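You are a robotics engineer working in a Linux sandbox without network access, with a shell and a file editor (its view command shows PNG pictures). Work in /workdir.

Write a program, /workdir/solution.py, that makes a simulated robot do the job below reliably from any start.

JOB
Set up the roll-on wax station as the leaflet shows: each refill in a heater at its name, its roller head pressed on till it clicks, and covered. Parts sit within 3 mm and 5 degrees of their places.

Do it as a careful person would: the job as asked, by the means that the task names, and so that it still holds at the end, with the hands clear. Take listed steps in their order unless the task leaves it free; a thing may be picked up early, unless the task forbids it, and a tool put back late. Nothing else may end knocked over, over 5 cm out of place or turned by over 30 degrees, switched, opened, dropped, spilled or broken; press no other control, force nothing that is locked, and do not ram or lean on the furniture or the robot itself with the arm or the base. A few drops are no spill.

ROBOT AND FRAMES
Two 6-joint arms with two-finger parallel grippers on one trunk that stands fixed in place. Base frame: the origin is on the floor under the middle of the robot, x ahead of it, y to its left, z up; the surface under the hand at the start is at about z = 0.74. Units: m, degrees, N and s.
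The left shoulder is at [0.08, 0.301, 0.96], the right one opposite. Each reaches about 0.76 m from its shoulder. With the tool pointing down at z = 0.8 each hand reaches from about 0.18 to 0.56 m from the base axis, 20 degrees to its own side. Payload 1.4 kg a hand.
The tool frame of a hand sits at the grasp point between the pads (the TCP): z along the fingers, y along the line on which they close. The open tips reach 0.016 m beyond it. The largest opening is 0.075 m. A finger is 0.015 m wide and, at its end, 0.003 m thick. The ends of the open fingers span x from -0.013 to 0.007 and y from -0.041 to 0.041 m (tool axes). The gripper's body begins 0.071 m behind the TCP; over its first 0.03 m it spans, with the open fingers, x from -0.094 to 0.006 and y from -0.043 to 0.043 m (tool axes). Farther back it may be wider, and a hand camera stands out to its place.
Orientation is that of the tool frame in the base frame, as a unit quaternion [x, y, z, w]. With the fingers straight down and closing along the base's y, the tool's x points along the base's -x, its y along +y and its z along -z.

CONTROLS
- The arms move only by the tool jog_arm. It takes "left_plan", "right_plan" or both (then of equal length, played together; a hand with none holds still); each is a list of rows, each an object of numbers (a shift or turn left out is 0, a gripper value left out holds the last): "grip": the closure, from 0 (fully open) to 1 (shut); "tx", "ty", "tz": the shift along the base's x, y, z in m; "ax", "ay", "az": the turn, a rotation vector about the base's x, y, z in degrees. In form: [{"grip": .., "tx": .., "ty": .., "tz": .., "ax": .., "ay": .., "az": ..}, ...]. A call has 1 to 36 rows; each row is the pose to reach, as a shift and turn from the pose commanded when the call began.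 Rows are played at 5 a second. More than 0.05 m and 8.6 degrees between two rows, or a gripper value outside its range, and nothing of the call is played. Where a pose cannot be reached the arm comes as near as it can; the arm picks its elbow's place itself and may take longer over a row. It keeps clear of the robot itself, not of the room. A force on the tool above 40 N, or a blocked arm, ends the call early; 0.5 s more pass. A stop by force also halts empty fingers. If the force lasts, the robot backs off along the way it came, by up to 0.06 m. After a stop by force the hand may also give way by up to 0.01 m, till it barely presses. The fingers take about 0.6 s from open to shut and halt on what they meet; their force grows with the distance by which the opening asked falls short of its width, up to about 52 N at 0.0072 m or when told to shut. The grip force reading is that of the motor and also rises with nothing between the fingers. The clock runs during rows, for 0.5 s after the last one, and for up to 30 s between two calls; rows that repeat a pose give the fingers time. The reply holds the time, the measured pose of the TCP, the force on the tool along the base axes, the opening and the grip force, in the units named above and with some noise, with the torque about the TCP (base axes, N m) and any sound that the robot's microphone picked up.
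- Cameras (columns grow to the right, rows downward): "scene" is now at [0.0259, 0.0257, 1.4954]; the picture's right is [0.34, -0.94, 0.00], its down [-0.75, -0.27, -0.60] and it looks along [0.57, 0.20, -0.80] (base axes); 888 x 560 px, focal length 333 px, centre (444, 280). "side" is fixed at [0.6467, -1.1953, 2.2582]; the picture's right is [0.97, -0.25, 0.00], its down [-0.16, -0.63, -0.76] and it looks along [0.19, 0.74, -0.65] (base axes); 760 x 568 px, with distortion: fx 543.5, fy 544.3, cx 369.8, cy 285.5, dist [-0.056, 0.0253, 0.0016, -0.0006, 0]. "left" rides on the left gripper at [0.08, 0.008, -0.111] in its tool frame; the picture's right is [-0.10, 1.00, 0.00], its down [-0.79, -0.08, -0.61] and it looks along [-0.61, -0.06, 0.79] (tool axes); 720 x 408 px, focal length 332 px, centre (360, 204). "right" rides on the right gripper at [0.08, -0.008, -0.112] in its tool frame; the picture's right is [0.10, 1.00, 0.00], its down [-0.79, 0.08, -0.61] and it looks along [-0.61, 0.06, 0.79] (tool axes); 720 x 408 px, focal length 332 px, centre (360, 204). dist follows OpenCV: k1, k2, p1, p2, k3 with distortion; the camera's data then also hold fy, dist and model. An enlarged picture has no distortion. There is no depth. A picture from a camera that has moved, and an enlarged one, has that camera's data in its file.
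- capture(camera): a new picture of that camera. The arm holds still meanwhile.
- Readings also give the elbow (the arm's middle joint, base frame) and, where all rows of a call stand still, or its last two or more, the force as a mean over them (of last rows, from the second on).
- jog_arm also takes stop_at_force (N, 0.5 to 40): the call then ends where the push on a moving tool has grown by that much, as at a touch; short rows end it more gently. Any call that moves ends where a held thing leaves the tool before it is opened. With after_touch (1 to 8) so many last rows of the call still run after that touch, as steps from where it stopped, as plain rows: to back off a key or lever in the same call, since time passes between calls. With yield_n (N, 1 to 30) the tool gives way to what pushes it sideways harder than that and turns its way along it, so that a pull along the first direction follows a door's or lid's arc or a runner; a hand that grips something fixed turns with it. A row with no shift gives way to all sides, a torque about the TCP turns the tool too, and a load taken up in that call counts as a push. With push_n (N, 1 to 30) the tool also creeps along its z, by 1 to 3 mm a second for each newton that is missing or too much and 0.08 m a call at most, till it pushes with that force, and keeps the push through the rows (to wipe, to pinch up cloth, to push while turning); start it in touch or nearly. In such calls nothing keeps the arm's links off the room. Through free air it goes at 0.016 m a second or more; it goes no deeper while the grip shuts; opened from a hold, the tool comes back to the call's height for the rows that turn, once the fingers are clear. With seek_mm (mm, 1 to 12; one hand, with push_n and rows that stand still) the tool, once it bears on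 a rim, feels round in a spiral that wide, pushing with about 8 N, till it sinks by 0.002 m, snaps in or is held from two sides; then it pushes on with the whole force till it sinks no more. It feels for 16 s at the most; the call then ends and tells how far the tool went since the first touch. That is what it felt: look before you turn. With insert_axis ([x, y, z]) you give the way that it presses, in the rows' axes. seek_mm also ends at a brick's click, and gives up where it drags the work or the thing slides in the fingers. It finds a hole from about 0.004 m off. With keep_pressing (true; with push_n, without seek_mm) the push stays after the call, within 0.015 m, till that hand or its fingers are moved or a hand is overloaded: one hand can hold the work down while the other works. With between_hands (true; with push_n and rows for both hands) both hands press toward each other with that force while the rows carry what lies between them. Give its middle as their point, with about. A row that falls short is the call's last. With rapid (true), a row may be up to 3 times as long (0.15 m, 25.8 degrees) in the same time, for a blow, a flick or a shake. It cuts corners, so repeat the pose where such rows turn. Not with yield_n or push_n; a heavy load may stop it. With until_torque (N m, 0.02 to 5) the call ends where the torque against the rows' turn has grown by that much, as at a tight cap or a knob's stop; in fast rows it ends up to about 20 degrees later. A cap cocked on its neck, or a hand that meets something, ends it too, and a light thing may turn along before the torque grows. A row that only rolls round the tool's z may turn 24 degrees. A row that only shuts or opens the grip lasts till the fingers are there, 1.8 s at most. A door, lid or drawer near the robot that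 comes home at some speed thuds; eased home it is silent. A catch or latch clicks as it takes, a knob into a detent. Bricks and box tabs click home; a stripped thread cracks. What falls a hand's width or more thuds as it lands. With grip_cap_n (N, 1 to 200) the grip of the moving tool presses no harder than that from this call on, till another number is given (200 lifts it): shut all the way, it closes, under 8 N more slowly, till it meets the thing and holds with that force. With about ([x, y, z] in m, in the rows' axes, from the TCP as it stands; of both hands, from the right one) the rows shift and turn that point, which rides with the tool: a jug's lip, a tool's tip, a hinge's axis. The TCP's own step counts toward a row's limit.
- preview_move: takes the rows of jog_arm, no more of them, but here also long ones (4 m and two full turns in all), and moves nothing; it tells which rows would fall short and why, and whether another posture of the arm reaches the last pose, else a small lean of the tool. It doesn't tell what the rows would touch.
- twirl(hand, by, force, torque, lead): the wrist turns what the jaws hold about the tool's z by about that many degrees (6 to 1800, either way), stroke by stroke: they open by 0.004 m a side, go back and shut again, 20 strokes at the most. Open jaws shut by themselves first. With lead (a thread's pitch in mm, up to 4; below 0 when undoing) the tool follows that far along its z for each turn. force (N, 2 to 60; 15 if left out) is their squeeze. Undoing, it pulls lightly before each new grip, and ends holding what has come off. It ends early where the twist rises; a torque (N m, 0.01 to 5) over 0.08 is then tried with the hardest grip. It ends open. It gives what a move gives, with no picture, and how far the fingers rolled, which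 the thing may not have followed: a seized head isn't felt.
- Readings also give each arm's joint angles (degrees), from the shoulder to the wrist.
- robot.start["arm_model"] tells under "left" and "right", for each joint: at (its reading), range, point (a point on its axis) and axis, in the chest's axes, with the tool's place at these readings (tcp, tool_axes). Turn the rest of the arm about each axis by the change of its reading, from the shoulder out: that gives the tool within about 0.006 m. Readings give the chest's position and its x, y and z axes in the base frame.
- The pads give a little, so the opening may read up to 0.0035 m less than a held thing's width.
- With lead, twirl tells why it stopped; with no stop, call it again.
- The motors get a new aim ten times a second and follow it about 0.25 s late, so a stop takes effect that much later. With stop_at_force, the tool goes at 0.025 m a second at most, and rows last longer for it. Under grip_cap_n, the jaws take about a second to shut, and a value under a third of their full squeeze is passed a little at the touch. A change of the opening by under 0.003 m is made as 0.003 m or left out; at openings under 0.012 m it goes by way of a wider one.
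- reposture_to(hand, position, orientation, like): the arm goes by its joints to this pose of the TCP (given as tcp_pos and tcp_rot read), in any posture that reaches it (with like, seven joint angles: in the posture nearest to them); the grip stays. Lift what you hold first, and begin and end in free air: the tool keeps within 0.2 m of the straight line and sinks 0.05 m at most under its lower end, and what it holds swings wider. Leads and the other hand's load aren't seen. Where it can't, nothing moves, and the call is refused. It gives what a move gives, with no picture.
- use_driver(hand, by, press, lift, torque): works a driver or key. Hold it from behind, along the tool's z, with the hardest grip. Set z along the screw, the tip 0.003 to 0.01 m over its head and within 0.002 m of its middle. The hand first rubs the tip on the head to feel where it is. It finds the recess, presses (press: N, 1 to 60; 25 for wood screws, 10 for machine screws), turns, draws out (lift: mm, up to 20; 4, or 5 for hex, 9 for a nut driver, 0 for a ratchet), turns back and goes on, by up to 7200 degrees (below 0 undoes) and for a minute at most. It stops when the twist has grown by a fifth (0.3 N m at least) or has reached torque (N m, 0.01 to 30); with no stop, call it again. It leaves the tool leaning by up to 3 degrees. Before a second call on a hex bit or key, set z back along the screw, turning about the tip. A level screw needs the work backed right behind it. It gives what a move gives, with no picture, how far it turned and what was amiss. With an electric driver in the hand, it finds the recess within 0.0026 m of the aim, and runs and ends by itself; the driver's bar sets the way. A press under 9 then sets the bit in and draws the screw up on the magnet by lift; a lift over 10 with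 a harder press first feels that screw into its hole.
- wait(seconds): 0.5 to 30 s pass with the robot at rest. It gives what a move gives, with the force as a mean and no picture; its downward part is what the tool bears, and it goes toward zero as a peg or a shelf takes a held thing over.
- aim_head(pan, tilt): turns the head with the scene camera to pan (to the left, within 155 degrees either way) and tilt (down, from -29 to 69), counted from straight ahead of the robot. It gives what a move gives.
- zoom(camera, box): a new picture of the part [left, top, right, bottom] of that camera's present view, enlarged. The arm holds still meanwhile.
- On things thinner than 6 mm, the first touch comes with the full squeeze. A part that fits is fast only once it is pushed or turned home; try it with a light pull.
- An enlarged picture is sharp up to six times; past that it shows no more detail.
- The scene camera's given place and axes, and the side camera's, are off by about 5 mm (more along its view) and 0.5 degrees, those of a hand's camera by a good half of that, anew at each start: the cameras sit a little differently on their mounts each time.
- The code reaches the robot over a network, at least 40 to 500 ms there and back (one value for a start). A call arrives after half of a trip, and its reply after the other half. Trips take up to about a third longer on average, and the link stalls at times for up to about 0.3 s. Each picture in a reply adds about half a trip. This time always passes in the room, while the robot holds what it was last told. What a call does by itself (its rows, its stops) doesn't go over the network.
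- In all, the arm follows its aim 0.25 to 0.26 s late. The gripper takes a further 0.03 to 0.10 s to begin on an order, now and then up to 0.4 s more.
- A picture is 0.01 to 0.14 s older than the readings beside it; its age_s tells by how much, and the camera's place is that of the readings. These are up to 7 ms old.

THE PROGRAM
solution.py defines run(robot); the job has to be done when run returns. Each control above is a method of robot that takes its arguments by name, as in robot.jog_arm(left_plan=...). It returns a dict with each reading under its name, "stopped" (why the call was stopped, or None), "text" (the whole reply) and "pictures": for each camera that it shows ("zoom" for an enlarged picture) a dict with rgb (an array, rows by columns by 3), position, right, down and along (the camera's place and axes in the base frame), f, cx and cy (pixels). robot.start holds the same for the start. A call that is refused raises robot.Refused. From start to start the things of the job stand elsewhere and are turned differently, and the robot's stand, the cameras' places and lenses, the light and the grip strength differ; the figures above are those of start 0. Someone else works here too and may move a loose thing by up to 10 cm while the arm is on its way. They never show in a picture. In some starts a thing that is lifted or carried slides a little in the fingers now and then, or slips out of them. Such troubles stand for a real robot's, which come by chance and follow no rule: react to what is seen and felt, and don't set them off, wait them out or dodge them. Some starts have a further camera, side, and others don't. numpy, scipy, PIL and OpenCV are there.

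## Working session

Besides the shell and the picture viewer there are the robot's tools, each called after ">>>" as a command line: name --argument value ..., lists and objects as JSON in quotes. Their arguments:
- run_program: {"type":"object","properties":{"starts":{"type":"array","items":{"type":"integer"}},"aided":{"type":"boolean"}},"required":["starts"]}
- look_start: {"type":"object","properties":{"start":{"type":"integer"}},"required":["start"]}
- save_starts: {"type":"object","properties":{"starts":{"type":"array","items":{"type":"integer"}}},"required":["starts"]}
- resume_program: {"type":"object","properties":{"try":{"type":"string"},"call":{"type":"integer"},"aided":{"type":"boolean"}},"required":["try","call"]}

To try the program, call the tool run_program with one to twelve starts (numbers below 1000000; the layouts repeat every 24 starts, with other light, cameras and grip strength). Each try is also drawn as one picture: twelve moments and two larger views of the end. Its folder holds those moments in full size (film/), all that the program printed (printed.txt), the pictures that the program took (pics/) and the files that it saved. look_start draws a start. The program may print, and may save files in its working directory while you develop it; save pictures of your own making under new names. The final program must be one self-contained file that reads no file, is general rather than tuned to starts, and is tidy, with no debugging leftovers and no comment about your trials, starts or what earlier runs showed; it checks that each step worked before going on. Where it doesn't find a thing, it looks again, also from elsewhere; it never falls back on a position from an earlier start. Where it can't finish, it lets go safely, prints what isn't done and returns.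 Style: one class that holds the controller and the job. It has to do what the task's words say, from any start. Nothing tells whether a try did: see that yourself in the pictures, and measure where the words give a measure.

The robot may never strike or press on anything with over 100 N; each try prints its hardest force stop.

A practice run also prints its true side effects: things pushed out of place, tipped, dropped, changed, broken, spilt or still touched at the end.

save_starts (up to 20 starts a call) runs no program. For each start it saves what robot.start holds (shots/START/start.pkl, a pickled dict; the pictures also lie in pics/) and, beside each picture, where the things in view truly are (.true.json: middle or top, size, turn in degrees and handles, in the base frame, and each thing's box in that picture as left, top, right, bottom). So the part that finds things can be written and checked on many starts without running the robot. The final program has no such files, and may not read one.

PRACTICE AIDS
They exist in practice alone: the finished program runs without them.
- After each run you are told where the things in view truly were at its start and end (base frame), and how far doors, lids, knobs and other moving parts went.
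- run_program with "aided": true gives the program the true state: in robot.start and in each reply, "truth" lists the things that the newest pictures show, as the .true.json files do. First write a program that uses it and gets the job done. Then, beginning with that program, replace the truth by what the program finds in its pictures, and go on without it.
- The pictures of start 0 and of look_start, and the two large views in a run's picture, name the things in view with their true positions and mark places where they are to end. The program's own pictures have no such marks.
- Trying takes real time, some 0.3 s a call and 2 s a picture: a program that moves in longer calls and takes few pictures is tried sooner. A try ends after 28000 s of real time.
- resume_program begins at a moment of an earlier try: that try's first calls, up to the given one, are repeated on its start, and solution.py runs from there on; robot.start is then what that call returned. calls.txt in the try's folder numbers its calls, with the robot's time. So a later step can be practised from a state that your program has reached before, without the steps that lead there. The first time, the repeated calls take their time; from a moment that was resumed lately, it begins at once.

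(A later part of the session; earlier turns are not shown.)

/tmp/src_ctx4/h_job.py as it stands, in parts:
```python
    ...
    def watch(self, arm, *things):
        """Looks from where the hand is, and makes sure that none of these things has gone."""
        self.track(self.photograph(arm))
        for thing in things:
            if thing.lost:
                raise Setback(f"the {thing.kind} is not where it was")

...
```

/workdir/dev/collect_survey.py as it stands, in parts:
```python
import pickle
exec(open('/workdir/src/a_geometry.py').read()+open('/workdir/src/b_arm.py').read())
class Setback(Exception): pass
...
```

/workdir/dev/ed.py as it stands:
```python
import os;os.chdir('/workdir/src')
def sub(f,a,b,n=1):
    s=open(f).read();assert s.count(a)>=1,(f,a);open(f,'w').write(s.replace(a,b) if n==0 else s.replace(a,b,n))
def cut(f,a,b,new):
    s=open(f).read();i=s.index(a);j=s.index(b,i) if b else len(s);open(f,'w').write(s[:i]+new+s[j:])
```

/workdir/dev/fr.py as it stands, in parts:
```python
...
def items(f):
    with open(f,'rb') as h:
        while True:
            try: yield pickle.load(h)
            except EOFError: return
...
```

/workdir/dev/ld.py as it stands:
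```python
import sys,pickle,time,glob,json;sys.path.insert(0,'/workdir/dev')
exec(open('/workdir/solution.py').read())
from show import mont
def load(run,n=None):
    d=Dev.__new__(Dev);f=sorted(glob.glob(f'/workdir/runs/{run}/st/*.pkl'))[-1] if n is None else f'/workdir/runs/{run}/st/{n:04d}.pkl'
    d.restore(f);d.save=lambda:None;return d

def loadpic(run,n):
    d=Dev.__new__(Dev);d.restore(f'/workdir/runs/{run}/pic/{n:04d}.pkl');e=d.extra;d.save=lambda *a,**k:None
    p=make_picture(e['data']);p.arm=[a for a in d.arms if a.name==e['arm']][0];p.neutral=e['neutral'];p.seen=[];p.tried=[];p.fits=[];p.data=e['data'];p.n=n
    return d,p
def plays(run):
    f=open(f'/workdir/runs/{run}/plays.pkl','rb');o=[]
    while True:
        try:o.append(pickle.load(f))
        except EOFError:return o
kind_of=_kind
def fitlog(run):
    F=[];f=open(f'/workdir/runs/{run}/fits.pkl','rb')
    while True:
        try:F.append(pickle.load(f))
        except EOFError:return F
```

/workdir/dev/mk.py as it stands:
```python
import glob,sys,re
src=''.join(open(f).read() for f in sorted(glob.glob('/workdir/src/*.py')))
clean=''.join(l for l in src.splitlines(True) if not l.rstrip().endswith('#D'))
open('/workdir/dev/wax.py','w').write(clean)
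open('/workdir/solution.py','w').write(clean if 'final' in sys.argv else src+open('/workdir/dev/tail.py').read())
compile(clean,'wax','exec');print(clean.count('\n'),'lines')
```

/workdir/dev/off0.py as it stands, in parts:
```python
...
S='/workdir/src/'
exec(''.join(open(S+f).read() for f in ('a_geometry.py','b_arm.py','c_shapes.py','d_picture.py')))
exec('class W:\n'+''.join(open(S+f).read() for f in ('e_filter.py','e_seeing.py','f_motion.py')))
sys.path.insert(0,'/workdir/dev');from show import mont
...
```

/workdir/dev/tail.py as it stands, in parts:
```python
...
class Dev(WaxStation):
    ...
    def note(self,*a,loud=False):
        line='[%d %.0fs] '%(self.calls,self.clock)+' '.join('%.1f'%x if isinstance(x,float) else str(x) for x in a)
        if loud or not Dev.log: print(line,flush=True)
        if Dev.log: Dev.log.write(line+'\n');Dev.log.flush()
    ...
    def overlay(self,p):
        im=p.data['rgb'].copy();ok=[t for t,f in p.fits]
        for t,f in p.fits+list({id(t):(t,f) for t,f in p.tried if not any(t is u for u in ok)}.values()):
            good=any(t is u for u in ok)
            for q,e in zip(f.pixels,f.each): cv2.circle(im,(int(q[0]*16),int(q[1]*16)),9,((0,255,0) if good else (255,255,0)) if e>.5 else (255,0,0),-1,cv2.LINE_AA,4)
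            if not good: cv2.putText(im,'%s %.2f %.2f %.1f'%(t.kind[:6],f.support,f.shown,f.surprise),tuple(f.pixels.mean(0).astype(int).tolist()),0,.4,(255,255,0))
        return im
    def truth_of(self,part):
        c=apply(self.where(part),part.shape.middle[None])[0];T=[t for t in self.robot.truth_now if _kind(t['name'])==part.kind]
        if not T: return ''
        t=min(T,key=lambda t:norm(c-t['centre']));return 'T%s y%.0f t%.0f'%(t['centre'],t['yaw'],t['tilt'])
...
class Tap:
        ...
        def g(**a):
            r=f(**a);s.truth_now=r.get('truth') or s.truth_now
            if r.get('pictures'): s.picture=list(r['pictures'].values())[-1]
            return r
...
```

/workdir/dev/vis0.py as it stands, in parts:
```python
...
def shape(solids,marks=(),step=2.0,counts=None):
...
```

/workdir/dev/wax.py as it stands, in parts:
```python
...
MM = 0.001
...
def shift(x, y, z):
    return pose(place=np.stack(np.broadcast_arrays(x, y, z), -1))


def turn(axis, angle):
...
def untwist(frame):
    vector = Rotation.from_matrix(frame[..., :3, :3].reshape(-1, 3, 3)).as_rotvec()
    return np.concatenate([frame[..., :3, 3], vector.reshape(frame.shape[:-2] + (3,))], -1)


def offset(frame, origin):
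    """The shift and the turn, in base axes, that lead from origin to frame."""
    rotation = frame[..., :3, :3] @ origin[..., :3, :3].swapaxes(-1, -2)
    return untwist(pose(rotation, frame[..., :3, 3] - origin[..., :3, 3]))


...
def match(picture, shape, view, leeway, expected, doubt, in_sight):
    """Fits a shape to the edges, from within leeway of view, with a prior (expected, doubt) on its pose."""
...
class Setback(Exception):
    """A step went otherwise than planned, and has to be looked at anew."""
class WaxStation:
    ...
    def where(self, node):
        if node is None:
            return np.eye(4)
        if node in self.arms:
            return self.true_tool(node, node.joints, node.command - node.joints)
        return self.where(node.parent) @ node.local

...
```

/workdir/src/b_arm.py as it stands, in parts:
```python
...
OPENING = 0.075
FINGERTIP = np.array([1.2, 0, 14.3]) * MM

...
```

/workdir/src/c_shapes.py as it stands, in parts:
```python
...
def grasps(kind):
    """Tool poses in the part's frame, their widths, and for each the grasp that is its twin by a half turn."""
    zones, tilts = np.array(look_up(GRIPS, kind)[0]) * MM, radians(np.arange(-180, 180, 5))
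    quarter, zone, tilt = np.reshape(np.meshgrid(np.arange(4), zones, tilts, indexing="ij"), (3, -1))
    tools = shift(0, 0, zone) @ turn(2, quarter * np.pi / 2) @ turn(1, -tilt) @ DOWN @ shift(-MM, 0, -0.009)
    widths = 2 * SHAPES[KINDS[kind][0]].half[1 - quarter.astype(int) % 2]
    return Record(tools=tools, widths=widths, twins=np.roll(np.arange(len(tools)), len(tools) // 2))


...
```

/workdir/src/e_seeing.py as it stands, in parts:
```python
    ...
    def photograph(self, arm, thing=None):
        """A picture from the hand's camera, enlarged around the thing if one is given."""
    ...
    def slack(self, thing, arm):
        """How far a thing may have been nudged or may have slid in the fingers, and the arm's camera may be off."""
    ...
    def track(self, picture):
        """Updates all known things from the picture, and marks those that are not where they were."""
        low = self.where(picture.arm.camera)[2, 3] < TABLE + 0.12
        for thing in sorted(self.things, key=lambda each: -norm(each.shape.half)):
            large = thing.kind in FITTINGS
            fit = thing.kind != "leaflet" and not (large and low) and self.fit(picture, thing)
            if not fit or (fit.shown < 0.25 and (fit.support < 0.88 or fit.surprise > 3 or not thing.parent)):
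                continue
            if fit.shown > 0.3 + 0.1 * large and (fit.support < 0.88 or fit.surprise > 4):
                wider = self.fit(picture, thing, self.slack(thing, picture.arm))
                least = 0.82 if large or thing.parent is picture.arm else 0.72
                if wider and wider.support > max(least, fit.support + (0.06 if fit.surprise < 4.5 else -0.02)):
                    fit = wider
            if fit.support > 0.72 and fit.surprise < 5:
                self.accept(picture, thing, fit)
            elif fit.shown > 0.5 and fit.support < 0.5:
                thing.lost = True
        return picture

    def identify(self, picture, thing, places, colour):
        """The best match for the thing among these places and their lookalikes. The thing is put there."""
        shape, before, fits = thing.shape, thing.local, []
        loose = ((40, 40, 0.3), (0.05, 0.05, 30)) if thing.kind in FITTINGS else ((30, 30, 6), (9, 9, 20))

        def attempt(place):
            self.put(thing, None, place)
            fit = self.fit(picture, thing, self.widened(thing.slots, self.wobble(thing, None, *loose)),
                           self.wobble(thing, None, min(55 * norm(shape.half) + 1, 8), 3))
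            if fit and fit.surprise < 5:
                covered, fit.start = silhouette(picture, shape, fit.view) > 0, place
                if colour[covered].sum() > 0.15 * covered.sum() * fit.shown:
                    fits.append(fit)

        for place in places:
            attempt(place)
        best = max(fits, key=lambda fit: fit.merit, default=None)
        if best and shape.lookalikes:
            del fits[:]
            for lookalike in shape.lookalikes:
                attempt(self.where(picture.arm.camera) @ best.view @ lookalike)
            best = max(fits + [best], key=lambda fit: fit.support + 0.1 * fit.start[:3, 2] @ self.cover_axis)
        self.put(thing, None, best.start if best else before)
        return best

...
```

View /tmp/m.png

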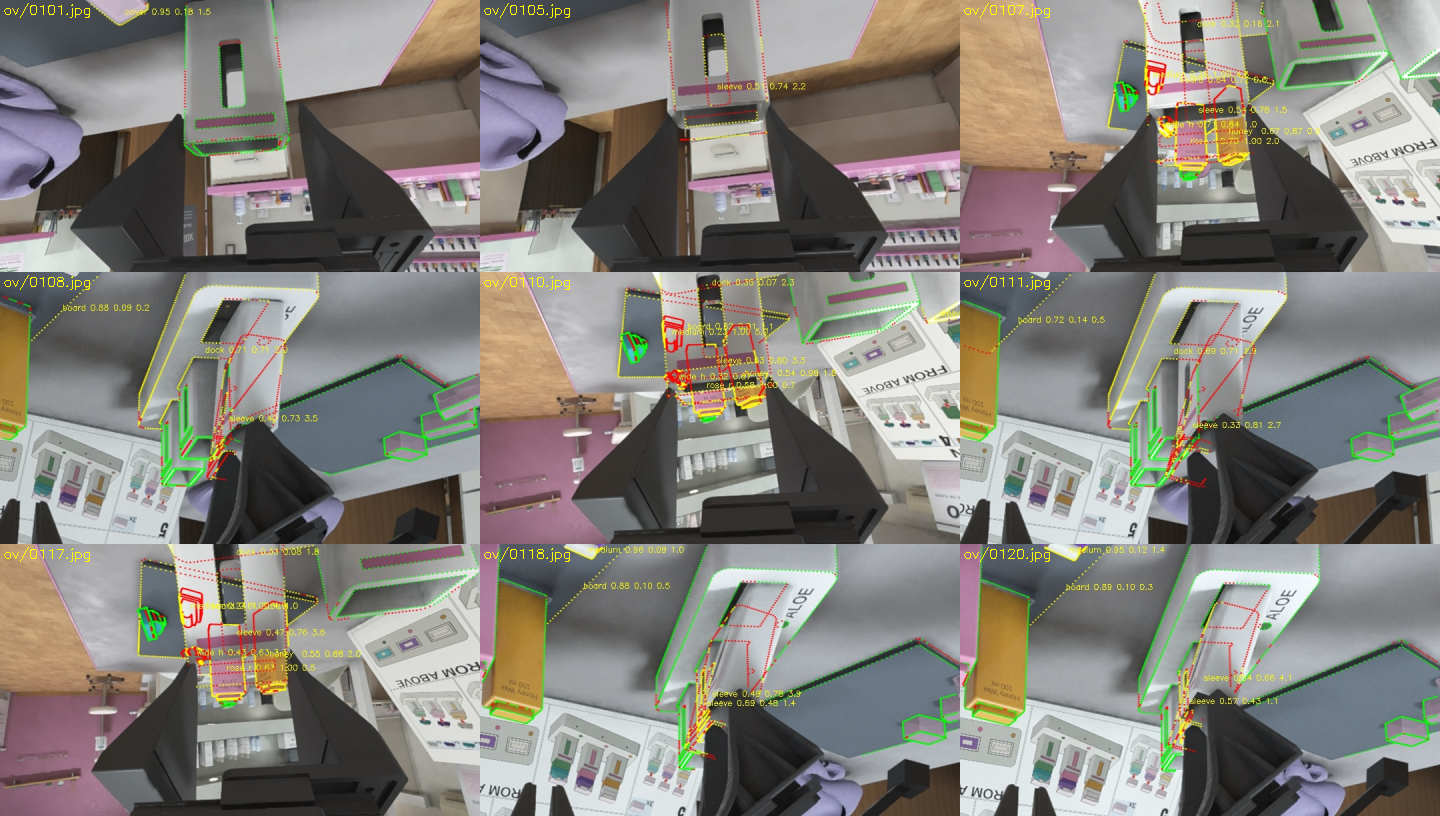

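```bash
cd /workdir; export OMP_NUM_THREADS=1; python3 - <<'E'
exec(open('dev/ed.py').read())
sub('e_seeing.py','''        for thing in sorted(self.things, key=lambda each: -norm(each.shape.half)):
''','''        for thing in sorted(self.things, key=lambda each: (each.parent is not picture.arm, -norm(each.shape.half))):
''')
sub('e_seeing.py','''                    fit = wider
            if fit.support > 0.72''','''                    fit = wider
                elif thing.parent is picture.arm and fit.support < 0.75:
                    fit = self.regain(picture, thing) or fit
            if fit.support > 0.72''')
sub('e_seeing.py','''    def identify(self''','''    def regain(self, picture, part):
        """Matches a part that has slid far in the fingers, over all the ways in which they could still hold it."""
        before, slides, fits = part.local, np.arange(-60, 61, 12) * MM, []
        x, z, angle = np.reshape(np.meshgrid(slides, slides, radians(np.arange(-60, 61, 20))), (3, -1))
        places = PADS @ turn(1, angle) @ shift(x, 0, z) @ inv(PADS) @ before
        beyond = abs((inv(places) @ PADS)[:, :3, 3] - part.shape.middle) - part.shape.half
        for part.local in places[beyond.max(1) < 0.008]:
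            fit = self.fit(picture, part, self.slack(part, picture.arm))
            if fit and fit.support > 0.85 and fit.shown > 0.4:
                fits.append((part.local, fit))
        part.local, fit = max(fits, key=lambda each: each[1].merit, default=(before, None))
        self.note("regain", part.kind, len(fits), fit and (fit.support, fit.shown), offset(part.local, before) * np.repeat([1000, 57], 3))  #D
        part.slid = bool(fit)
        return fit

    def identify(self''')
sub('b_arm.py','''FINGERTIP = ''','''PADS = shift(MM, 0, 0.009)
FINGERTIP = ''')
sub('c_shapes.py','DOWN @ shift(-MM, 0, -0.009)','DOWN @ inv(PADS)')
E
python3 dev/mk.py; cat > /tmp/a.py <<'E'
exec(open('/workdir/dev/ld.py').read())
tiles=[]
for run,n in [('030_start53',n) for n in (105,107,110,117,122)]+[('030_start56',n) for n in (79,82,89,112)]:
    d,p=loadpic(run,n);t=time.time();d.track(p);print(run,n,'%.1fs'%(time.time()-t),p.arm.load in p.seen,[x.kind for x in d.things if x.lost],d.truth_of(p.arm.load),np.degrees(np.arccos(d.where(p.arm.load)[2,2])).round())
    tiles.append(cv2.resize(d.overlay(p),(480,272),interpolation=cv2.INTER_AREA))
cv2.imwrite('/tmp/m.png',np.vstack([np.hstack(tiles[i:i+3]) for i in range(0,9,3)])[...,::-1])
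E
python3 /tmp/a.py
```

```text
1856 lines
[105 186s] regain sleeve 0 None [0. 0. 0. 0. 0. 0.]Traceback (most recent call last):
  File "/tmp/a.py", line 4, in <module>
    d,p=loadpic(run,n);t=time.time();d.track(p);print(run,n,'%.1fs'%(time.time()-t),p.arm.load in p.seen,[x.kind for x in d.things if x.lost],d.truth_of(p.arm.load),np.degrees(np.arccos(d.where(p.arm.load)[2,2])).round())
                                                                                                                                              ~~~~~~~~~~^^^^^^^^^^^^
  File "<string>", line 1935, in truth_of
AttributeError: 'Dev' object has no attribute 'robot'. Did you mean: 'foot'?
```

View /tmp/m.png

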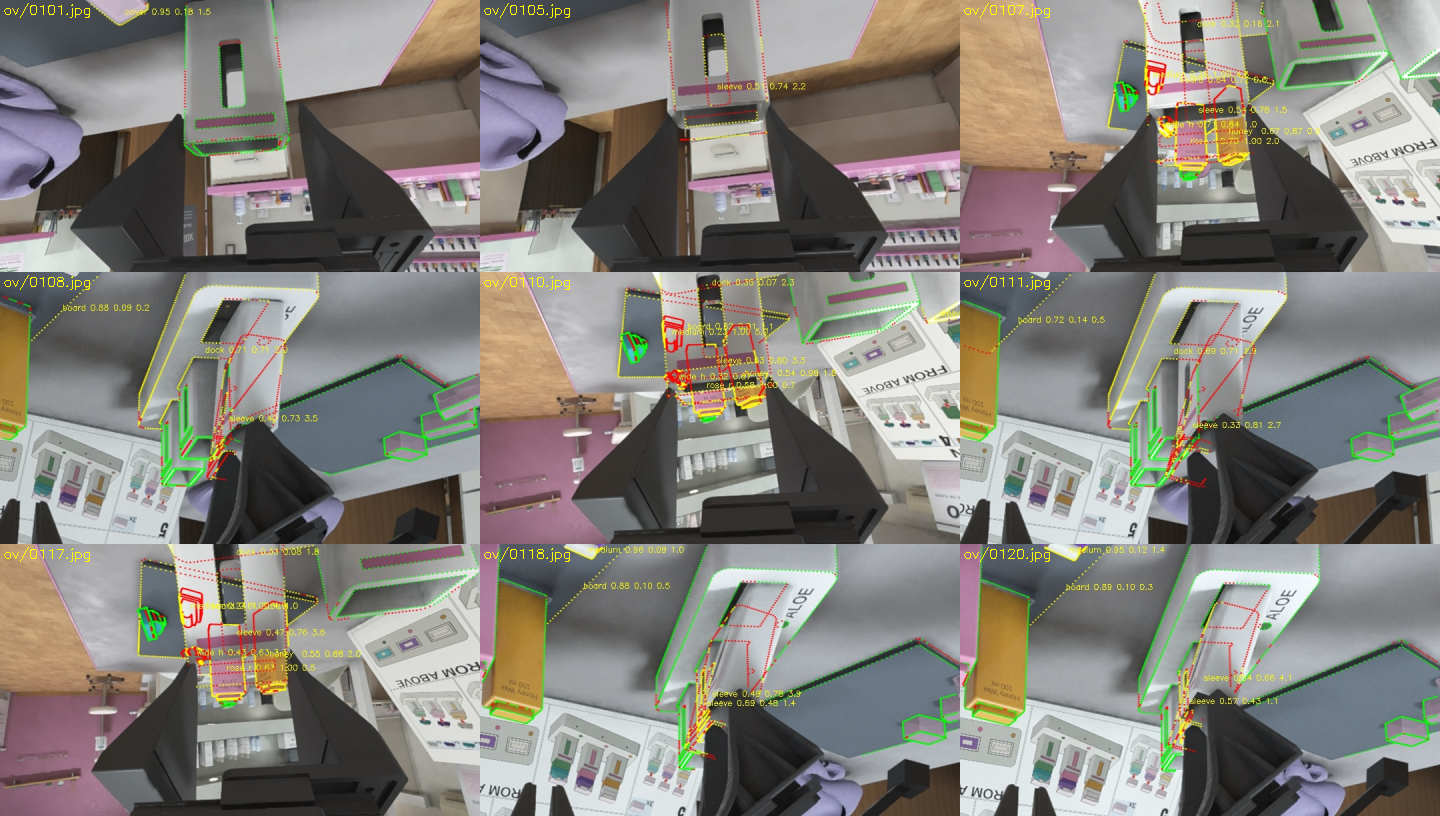

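```bash
cd /workdir; export OMP_NUM_THREADS=1; sed -i "s/^    return d,p$/    d.robot=Record(truth_now=e['truth']);return d,p/" dev/ld.py; sed -i 's/if fit and fit.support > 0.85 and fit.shown > 0.4:/if fit and fit.support > 0.6 and fit.shown > 0.3:/' src/e_seeing.py; sed -i 's/self.note("regain", part.kind, len(fits), fit and (fit.support, fit.shown),/self.note("regain", part.kind, ["%.2f %.2f %.0f" % (f.support, f.shown, f.merit) for _, f in sorted(fits, key=lambda e: -e[1].merit)[:12:3]],/' src/e_seeing.py; python3 dev/mk.py; python3 /tmp/a.py
```

```text
1856 lines
[105 186s] regain sleeve ['0.76 0.81 65', '0.76 0.81 64', '0.74 0.94 44', '0.66 0.89 26'] [24.  0.  0.  0.  0.  0.]
030_start53 105 8.1s True [] T[0.502, 0.355, 0.819] y-11 t1 3.0
[107 194s] regain sleeve ['0.85 0.81 87', '0.84 0.81 86', '0.83 0.81 84', '0.72 0.92 40'] [24.  0. 12.  0.  0.  0.]
030_start53 107 8.2s True [] T[0.474, -0.133, 0.829] y-150 t5 5.0
[110 197s] regain sleeve ['0.82 0.69 50', '0.76 0.71 37', '0.69 0.90 33', '0.70 0.71 30'] [ 47.    0.  -16.6  -0.   19.9   0. ]
030_start53 110 7.7s True ['medium head'] T[0.476, -0.139, 0.829] y-149 t4 9.0
[117 208s] regain sleeve ['0.95 0.67 70', '0.95 0.69 66', '0.74 0.98 33', '0.62 0.94 20'] [ 47.    0.  -16.6  -0.   19.9   0. ]
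030_start53 117 7.8s True ['medium head', 'wide head'] T[0.484, -0.146, 0.822] y-150 t18 18.0
[122 213s] regain sleeve ['0.93 0.67 67', '0.93 0.69 63', '0.67 0.72 23', '0.66 0.74 21'] [ 47.    0.  -16.6  -0.   19.9   0. ]
030_start53 122 7.8s True ['medium head', 'wide head'] T[0.479, -0.13, 0.83] y-150 t14 14.0
[79 162s] regain sleeve ['0.89 0.88 107', '0.88 0.89 105', '0.88 0.87 104', '0.89 0.85 103'] [ 10.2   0.   39.6   0.  -19.9  -0. ]
030_start56 79 8.5s True [] T[0.543, -0.04, 0.824] y-83 t38 37.0
[82 164s] regain sleeve ['0.87 0.92 107', '0.83 0.95 96', '0.86 0.85 95', '0.77 0.85 69'] [-20.9   0.   28.6  -0.  -39.8   0. ]
030_start56 82 8.4s True [] T[0.544, -0.046, 0.816] y-84 t48 48.0
[89 174s] regain sleeve ['0.87 0.96 73', '0.90 0.69 57', '0.90 0.67 55', '0.81 0.85 53'] [-65.6   0.   36.5  -0.  -59.7   0. ]
030_start56 89 8.3s True [] T[0.558, -0.047, 0.799] y-84 t56 61.0
[112 201s] regain sleeve ['0.89 0.71 76', '0.76 0.76 57', '0.88 0.63 50', '0.70 0.69 40'] [-43.9   0.   56.2  -0.  -39.8   0. ]
030_start56 112 8.5s True [] T[0.554, -0.049, 0.799] y-84 t63 58.0
```

```bash
cd /workdir; export OMP_NUM_THREADS=1; python3 - <<'E'
exec(open('dev/ed.py').read())
sub('e_seeing.py','''                elif thing.parent is picture.arm and fit.support < 0.75:
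                    fit = self.regain(picture, thing) or fit
''','''                elif thing.parent is picture.arm and fit.support < 0.72:
                    fit = self.regain(picture, thing, max(0.74, fit.support + 0.15)) or fit
''')
cut('e_seeing.py','    def regain','    def identify','''    def regain(self, picture, part, support):
        """Matches a part that has slid far in the fingers, over all the ways in which they could still hold it."""
        before, slides, fits = part.local, np.arange(-60, 61, 12) * MM, []
        x, z, angle = np.reshape(np.meshgrid(slides, slides, radians(np.arange(-60, 61, 20))), (3, -1))
        places = PADS @ turn(1, angle) @ shift(x, 0, z) @ inv(PADS) @ before
        beyond = abs((inv(places) @ PADS)[:, :3, 3] - part.shape.middle) - part.shape.half
        for place in places[beyond.max(1) < 0.008]:
            part.local = place
            fit = self.fit(picture, part, self.slack(part, picture.arm))
            if fit and fit.support > support and fit.shown > 0.4 and fit.surprise < 5:
                fits.append((place, fit))
        part.local, fit = max(fits, key=lambda each: each[1].merit, default=(before, None))
        self.note("regain", part.kind, "%.2f" % support, fit and "%.2f %.2f" % (fit.support, fit.shown), fit and offset(inv(picture.arm.camera.local @ fit.view) @ PADS, inv(before) @ PADS) * np.repeat([1000, 57], 3), self.truth_of(part))  #D
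        return fit

''')
sub('h_job.py','''        """Looks from where the hand is, and makes sure that none of these things has gone."""
        self.track(self.photograph(arm))
''','''        """Looks from where the hand is, and makes sure that it has its hold and that none of these things has gone."""
        hold = arm.load and inv(PADS) @ arm.load.local
        self.track(self.photograph(arm))
        if arm.load and norm(untwist(hold @ inv(arm.load.local) @ PADS) / np.repeat([0.012, radians(25)], 3)) > 1:
            arm.misses += 2
            raise Setback(f"the {arm.load.kind} has slid in the fingers")
''')
E
python3 dev/mk.py; cat > dev/held.py <<'E'
exec(open('/workdir/dev/ld.py').read())
import collections
S=collections.defaultdict(list)
for r in sorted(sum([glob.glob(f'/workdir/runs/{g}/pic') for g in sys.argv[1:]],[])):
    run=r.split('/')[3]
    for e in fitlog(run):
        if not e['load'] or (run,e['n']//1000)==('030_start56',0) or (run=='030_start53' and 100<e['n']<160): continue
        try: d,p=loadpic(run,e['n'])
        except Exception: continue
        d.note=lambda *a,d=d,**k:print(run,d.calls,*a)
        part=p.arm.load;f0=d.fit;d.fit=lambda p,t,*a:f0(p,t,*a) if t is part else None
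        d.track(p);S[part.kind].append(p.fits[0][1].support if p.fits else 0)
for k,v in S.items(): v=np.array(v);print(k,len(v),(v==0).sum(),np.round(np.percentile(v[v>0],[2,10,50]),2).tolist())
E
(python3 dev/held.py '028*' '029_start1' > /tmp/h1.txt &  python3 dev/held.py '029_start[23]*' '030*' > /tmp/h2.txt; wait); cat /tmp/h1.txt /tmp/h2.txt | cut -c1-170
```

```text
1860 lines
028_start8 117 regain sleeve 0.82 None None T[0.465, 0.251, 0.841] y-143 t2
028_start9 90 regain sleeve 0.74 0.87 0.76 [19.3 -0.3 -4.7  0.2 -2.  -0. ] T[0.438, 0.123, 0.836] y0 t1
sleeve 98 2 [0.78, 0.84, 0.89]
aloe refill 34 0 [0.84, 0.89, 0.92]
rose refill 30 0 [0.85, 0.89, 0.93]
honey refill 30 0 [0.87, 0.88, 0.93]
narrow head 20 1 [0.82, 0.85, 0.89]
medium head 27 0 [0.81, 0.83, 0.87]
wide head 20 0 [0.78, 0.83, 0.93]
029_start26 73 regain sleeve 0.86 0.87 0.73 [-0.   0.   5.5 -0.  -1.8 -0. ] T[0.521, 0.107, 0.847] y41 t1
030_start50 983 regain cover 0.83 None None T[0.382, -0.003, 0.921] y42 t178
030_start50 993 regain cover 0.85 None None T[0.388, -0.004, 0.921] y41 t177
030_start51 286 regain wide head 0.78 0.81 0.94 [  0.3   1.5  11.6 -69.5   2.4   1.3] T[0.39, -0.392, 0.801] y-98 t142
030_start53 585 regain cover 0.86 None None T[0.55, -0.099, 0.938] y-149 t1
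030_start57 404 regain narrow head 0.87 None None T[0.537, -0.296, 0.811] y90 t33
030_start57 503 regain cover 0.80 0.90 0.87 [  1.4  -0.1   0.2   0.4 -12.1  -0.2] T[0.628, -0.016, 0.916] y10 t9
030_start58 336 regain narrow head 0.81 0.90 0.97 [-0.   1.4  2.1 -3.5  0.4 -0.5] T[0.496, -0.51, 0.812] y59 t32
sleeve 129 1 [0.77, 0.8, 0.88]
aloe refill 53 0 [0.84, 0.86, 0.92]
rose refill 46 0 [0.83, 0.87, 0.91]
honey refill 49 1 [0.83, 0.87, 0.93]
narrow head 45 1 [0.78, 0.8, 0.85]
wide head 42 0 [0.74, 0.83, 0.93]
medium head 37 0 [0.74, 0.79, 0.87]
cover 120 3 [0.77, 0.8, 0.85]
```

```bash
cd /workdir; export OMP_NUM_THREADS=1; cat > /tmp/a.py <<'E'
exec(open('/workdir/dev/ld.py').read())
tiles=[]
for run,n in [('030_start51',286),('030_start57',503),('030_start58',336),('028_start8',117)]:
    d,p=loadpic(run,n);d.note=lambda *a:0;part=p.arm.load;f=d.fit(p,part);a=d.overlay(p);d.track(p);b=d.overlay(p);g=p.fits[0][1];print(n,'%.2f %.2f m%.0f -> %.2f %.2f m%.0f'%(f.support,f.contrast,f.merit,g.support,g.contrast,g.merit))
    tiles.append(np.vstack([cv2.resize(x[60:240,230:470],None,fx=1.5,fy=1.5) for x in (p.data['rgb'],a,b)]))
cv2.imwrite('/tmp/m.png',np.hstack(tiles)[...,::-1])
E
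python3 /tmp/a.py
```

```text
286 0.63 0.31 m9 -> 0.81 0.49 m73
503 0.65 0.33 m9 -> 0.90 0.65 m35
336 0.66 0.30 m27 -> 0.90 0.57 m131
117 0.67 0.40 m20 -> 0.92 0.46 m37
```

View /tmp/m.png

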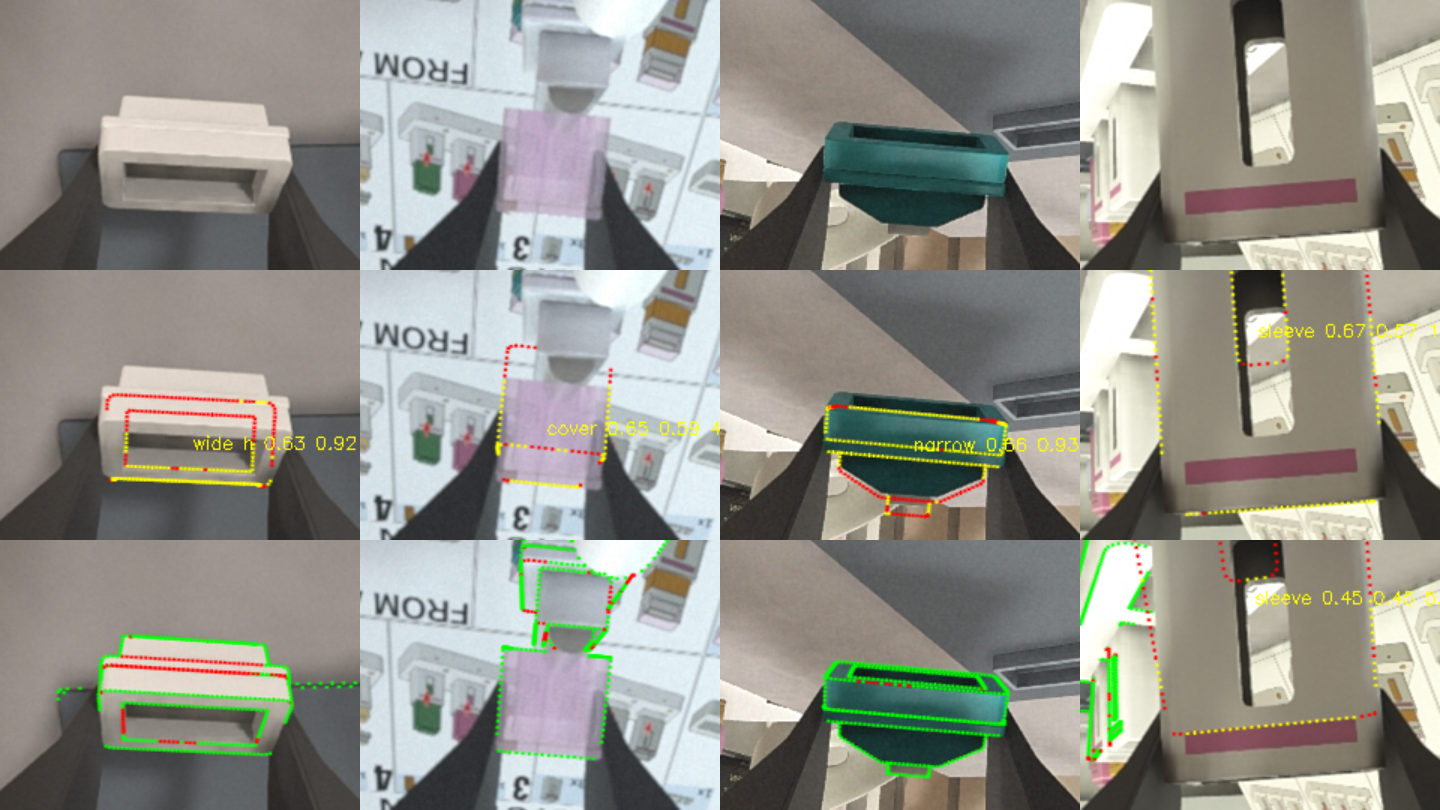

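```bash
cd /workdir; export OMP_NUM_THREADS=1; cat > /tmp/a.py <<'E'
exec(open('/workdir/dev/ld.py').read())
for run,n in [('030_start51',286),('030_start57',503),('030_start58',336),('028_start8',117)]:
    d,p=loadpic(run,n);d.note=lambda *a:0;part=p.arm.load;tl=lambda:np.degrees(np.arccos(d.where(part)[2,2])).round();a=tl();z=d.where(part)[:3,2].round(2).tolist();f=d.fit(p,part);d.track(p);print(n,a,z,tl(),d.where(part)[:3,2].round(2).tolist(),d.truth_of(part),f.shown)
print([(t.kind,np.round(d.where(t)[:3,3]*100),t.lost) for t in d.things if t.kind=='sleeve'])
E
python3 /tmp/a.py; cd runs/028_start8; awk -F'[][ ]' '/^\[/{n=$2} n>=106 && n<=125' log.txt | grep -v "adopt" | sed 's/; +\?\(cove\|boar\|wide\|medi\|narr\|hone\|rose\|aloe\) [^;]*//g' | cut -c1-170;  cd ../030_start51; awk -F'[][ ]' '/^\[/{n=$2} n>=275 && n<=300' log.txt | sed 's/; +\?\(cove\|boar\|slee\|medi\|narr\|hone\|rose\|aloe\) [^;]*//g' | cut -c1-170
```

```text
286 148.0 [0.53, -0.04, -0.85] 142.0 [-0.61, 0.09, -0.79] T[0.39, -0.392, 0.801] y-98 t142 0.9216417910447762
503 3.0 [-0.05, -0.01, 1.0] 10.0 [0.17, 0.03, 0.99] T[0.628, -0.016, 0.916] y10 t9 0.589041095890411
336 28.0 [0.41, -0.23, 0.88] 32.0 [0.46, -0.26, 0.85] T[0.496, -0.51, 0.812] y59 t32 0.9305019305019305
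117 176.0 [-0.06, 0.03, -1.0] 176.0 [-0.06, 0.03, -1.0] T[0.465, 0.251, 0.841] y-143 t2 0.5680272108843537
[('sleeve', array([52., -5., 75.]), False), ('sleeve', array([51.,  4., 75.]), False), ('sleeve', array([47., 26., 89.]), False)]
[106 201s]    sits? [0.5 0.5 0.7] [-0.2 -0.1] T[0.497, 0.029, 0.804] y-84 t0
      pic 106 right: +dock 0.86/0.60/1.4; dock 0.87/0.60/1.0; +slee 0.92/0.84/2.0; +slee 0.88/0.72/1.1; +slee 0.73/1.00/1.5; slee 0.73/1.00/0.1
[106 201s] plan sleeve [48. 26. 85.] up -1.0 left stage [35. -3. 76.] cost 4.4 w59 tilt pick 50 put -40
      pic 108 left: +boar 0.91/0.49/0.9; +dock 0.92/0.46/2.3; slee 0.70/0.45/1.3; +slee 0.77/0.50/2.5; +slee 0.80/0.66/2.1; slee 0.82/0.67/0.9; +slee 0.78/0.42/2.1; slee 
      pic 110 left: +boar 0.90/0.45/1.1; +dock 0.93/0.33/1.8; +slee 0.85/0.29/0.8; +slee 0.76/0.58/1.8; slee 0.75/0.58/0.3
[115 218s] grasp [-1.5  1.4  2.1] [ 0.1 -0.2  0.4] 58.7
      pic 112 left: +aloe 0.94/0.29/1.8; slee 0.71/0.69/1.5; slee 0.71/0.75/0.5
      pic 117 left: +boar 0.92/0.45/0.6; +dock 0.92/0.34/2.2; +slee 0.83/0.25/2.2; +slee 0.89/0.35/0.7; slee 0.67/0.57/1.1; slee 0.56/0.69/1.8
      pic 119 left: +slee 0.78/0.55/0.6; slee 0.79/0.54/0.3
      pic 127 right: +boar 0.94/0.42/2.5
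[284 551s] grasp [-8.8  8.8 12.2] [-2.8 -1.2 -0.3] 48.7
      pic 279 right: +boar 0.91/0.31/2.3; wide 0.63/1.00/5.0; wide 0.61/1.00/3.7
      pic 286 right: +boar 0.91/0.41/1.2; wide 0.63/0.93/5.8; wide 0.54/0.95/3.0
      pic 288 right: +boar 0.97/0.36/0.6; +wide 0.74/0.86/4.5; wide 0.73/0.89/1.9
      pic 295 right: +boar 0.95/0.56/1.4
[296 576s] adopt? wide head [ 51. -35.  76.] 0.95 1.00 c0.51 up-0.3
      pic 296 right: +wide 0.95/1.00/1.1
[296 576s] plan wide head [ 51. -37.  77.] up -0.3 right stage [ 51. -32.  75.] cost 4.5 w49 tilt pick 38 put -42
      pic 298 right: +wide 0.97/1.00/2.3
      pic 300 right: +wide 0.86/1.00/1.1; wide 0.86/1.00/0.3
```

```bash
cd /workdir; python3 - <<'E'
import glob,re,collections,numpy as np
S=collections.defaultdict(list)
for f in sorted(glob.glob('runs/02[89]_start*/log.txt')+glob.glob('runs/030_start*/log.txt')):
    for l in open(f):
        m=re.match(r'\[(\d+) (\d+)s\] adopt\? (.*?) \[(.*?)\] (\S+) (\S+) c(\S+) up(\S+)',l)
        if m and m[3] not in('dock','board','leaflet') and float(m[5])>=.78 and float(m[6])>=.7 and float(m[7])>=.33:
            S[m[3].split()[-1] if 'wide' not in m[3] else 'wide'].append(float(m[5]))
            if float(m[5])<.85: print(f.split('/')[1],m[1],m[3],m[4],m[5],m[6],m[7],m[8])
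for k,v in S.items(): print(k,len(v),np.percentile(v,[0,5,25,50]))
E
grep "adopt? wide" runs/030_start51/log.txt | head -3
```

```text
028_start1 294 narrow head  52. -39.  76. 0.80 1.00 0.35 1.0
028_start1 381 medium head  52. -29.  77. 0.78 1.00 0.33 1.0
028_start1 385 medium head  52. -29.  76. 0.84 1.00 0.45 1.0
028_start10 37 medium head  50. -33.  77. 0.84 1.00 0.47 1.0
028_start10 42 narrow head  40. -40.  75. 0.82 1.00 0.55 -0.3
028_start10 293 narrow head  54. -44.  76. 0.81 1.00 0.46 1.0
028_start11 350 narrow head  41. -29.  76. 0.84 1.00 0.35 1.0
028_start11 357 narrow head  45. -33.  76. 0.81 0.73 0.35 1.0
028_start6 46 narrow head  46. -43.  76. 0.81 1.00 0.50 -0.3
028_start6 359 medium head 34.  4. 76. 0.78 1.00 0.34 1.0
028_start6 363 medium head 34.  4. 76. 0.80 1.00 0.52 1.0
028_start6 420 narrow head  40. -33.  76. 0.83 1.00 0.49 -1.0
028_start6 443 narrow head  37. -36.  76. 0.83 1.00 0.61 -0.3
028_start8 16 medium head  47. -17.  76. 0.83 0.74 0.49 -0.3
028_start8 20 cover 39. 21. 76. 0.79 1.00 0.53 1.0
028_start8 51 rose refill  57. -26.  80. 0.84 0.78 0.53 1.0
028_start9 17 medium head  45. -17.  76. 0.84 1.00 0.48 -0.3
028_start9 24 cover 47. 46. 76. 0.83 0.88 0.47 1.0
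028_start9 384 medium head  49. -20.  77. 0.81 0.75 0.42 1.0
029_start24 14 cover 38. 44. 76. 0.82 0.72 0.61 1.0
029_start24 20 narrow head  46. -20.  76. 0.78 1.00 0.45 -0.3
029_start24 347 medium head  43. -13.  76. 0.83 1.00 0.38 1.0
029_start24 409 wide head 45. 20. 76. 0.83 1.00 0.40 1.0
029_start26 9 sleeve 29. 39. 76. 0.84 1.00 0.56 0.0
029_start26 302 narrow head 37. 17. 76. 0.82 1.00 0.42 1.0
029_start26 363 medium head 36. 17. 76. 0.84 1.00 0.48 1.0
029_start27 29 wide head  39. -38.  75. 0.83 0.86 0.45 -0.8
029_start29 38 wide head  55. -43.  76. 0.84 1.00 0.46 -0.3
029_start31 26 medium head  52. -23.  76. 0.84 0.87 0.57 -0.3
029_start31 28 wide head  42. -34.  76. 0.80 1.00 0.41 -0.3
030_start50 423 narrow head 30. 17. 76. 0.81 1.00 0.45 1.0
030_start50 493 medium head 36. 24. 75. 0.82 1.00 0.36 1.0
030_start51 31 rose refill  58. -31.  81. 0.84 1.00 0.55 1.0
030_start51 33 wide head  41. -38.  75. 0.82 0.86 0.44 -0.8
030_start51 419 narrow head  44. -28.  76. 0.78 1.00 0.35 1.0
030_start53 14 cover 44. 21. 75. 0.82 0.72 0.56 1.0
030_start53 29 medium head  49. -29.  76. 0.80 1.00 0.41 1.0
030_start53 149 medium head  49. -29.  77. 0.84 1.00 0.48 1.0
030_start53 211 honey refill 43. -4. 80. 0.83 1.00 0.49 1.0
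030_start53 510 narrow head  52. -28.  76. 0.82 1.00 0.35 1.0
030_start56 22 cover 39. 21. 76. 0.82 1.00 0.53 1.0
030_start56 394 sleeve 47. 69. 74. 0.78 0.73 0.39 0.0
030_start56 511 sleeve 60. -3. 78. 0.78 0.95 0.42 0.4
030_start56 557 sleeve 59. 57. 78. 0.83 1.00 0.43 -0.3
030_start57 17 narrow head  39. -26.  75. 0.82 1.00 0.47 -0.3
030_start57 54 cover 46. 47. 76. 0.83 0.81 0.45 1.0
030_start57 273 wide head  49. -36.  75. 0.83 1.00 0.39 -1.0
030_start57 357 medium head  52. -27.  77. 0.83 1.00 0.48 1.0
030_start58 23 rose refill  61. -40.  80. 0.78 1.00 0.45 1.0
sleeve 75 [0.78  0.854 0.91  0.94 ]
cover 73 [0.79  0.826 0.87  0.9  ]
refill 78 [0.78   0.8485 0.87   0.9   ]
head 79 [0.78  0.798 0.83  0.86 ]
wide 38 [0.8    0.8285 0.8575 0.91  ]
[15 34s] adopt? wide head [71. 25. 77.] 0.54 1.00 c0.30 up0.0
[22 51s] adopt? wide head [ 59. -64.  75.] 0.51 0.56 c0.23 up-0.3
[33 85s] adopt? wide head [ 41. -38.  75.] 0.82 0.86 c0.44 up-0.8
```

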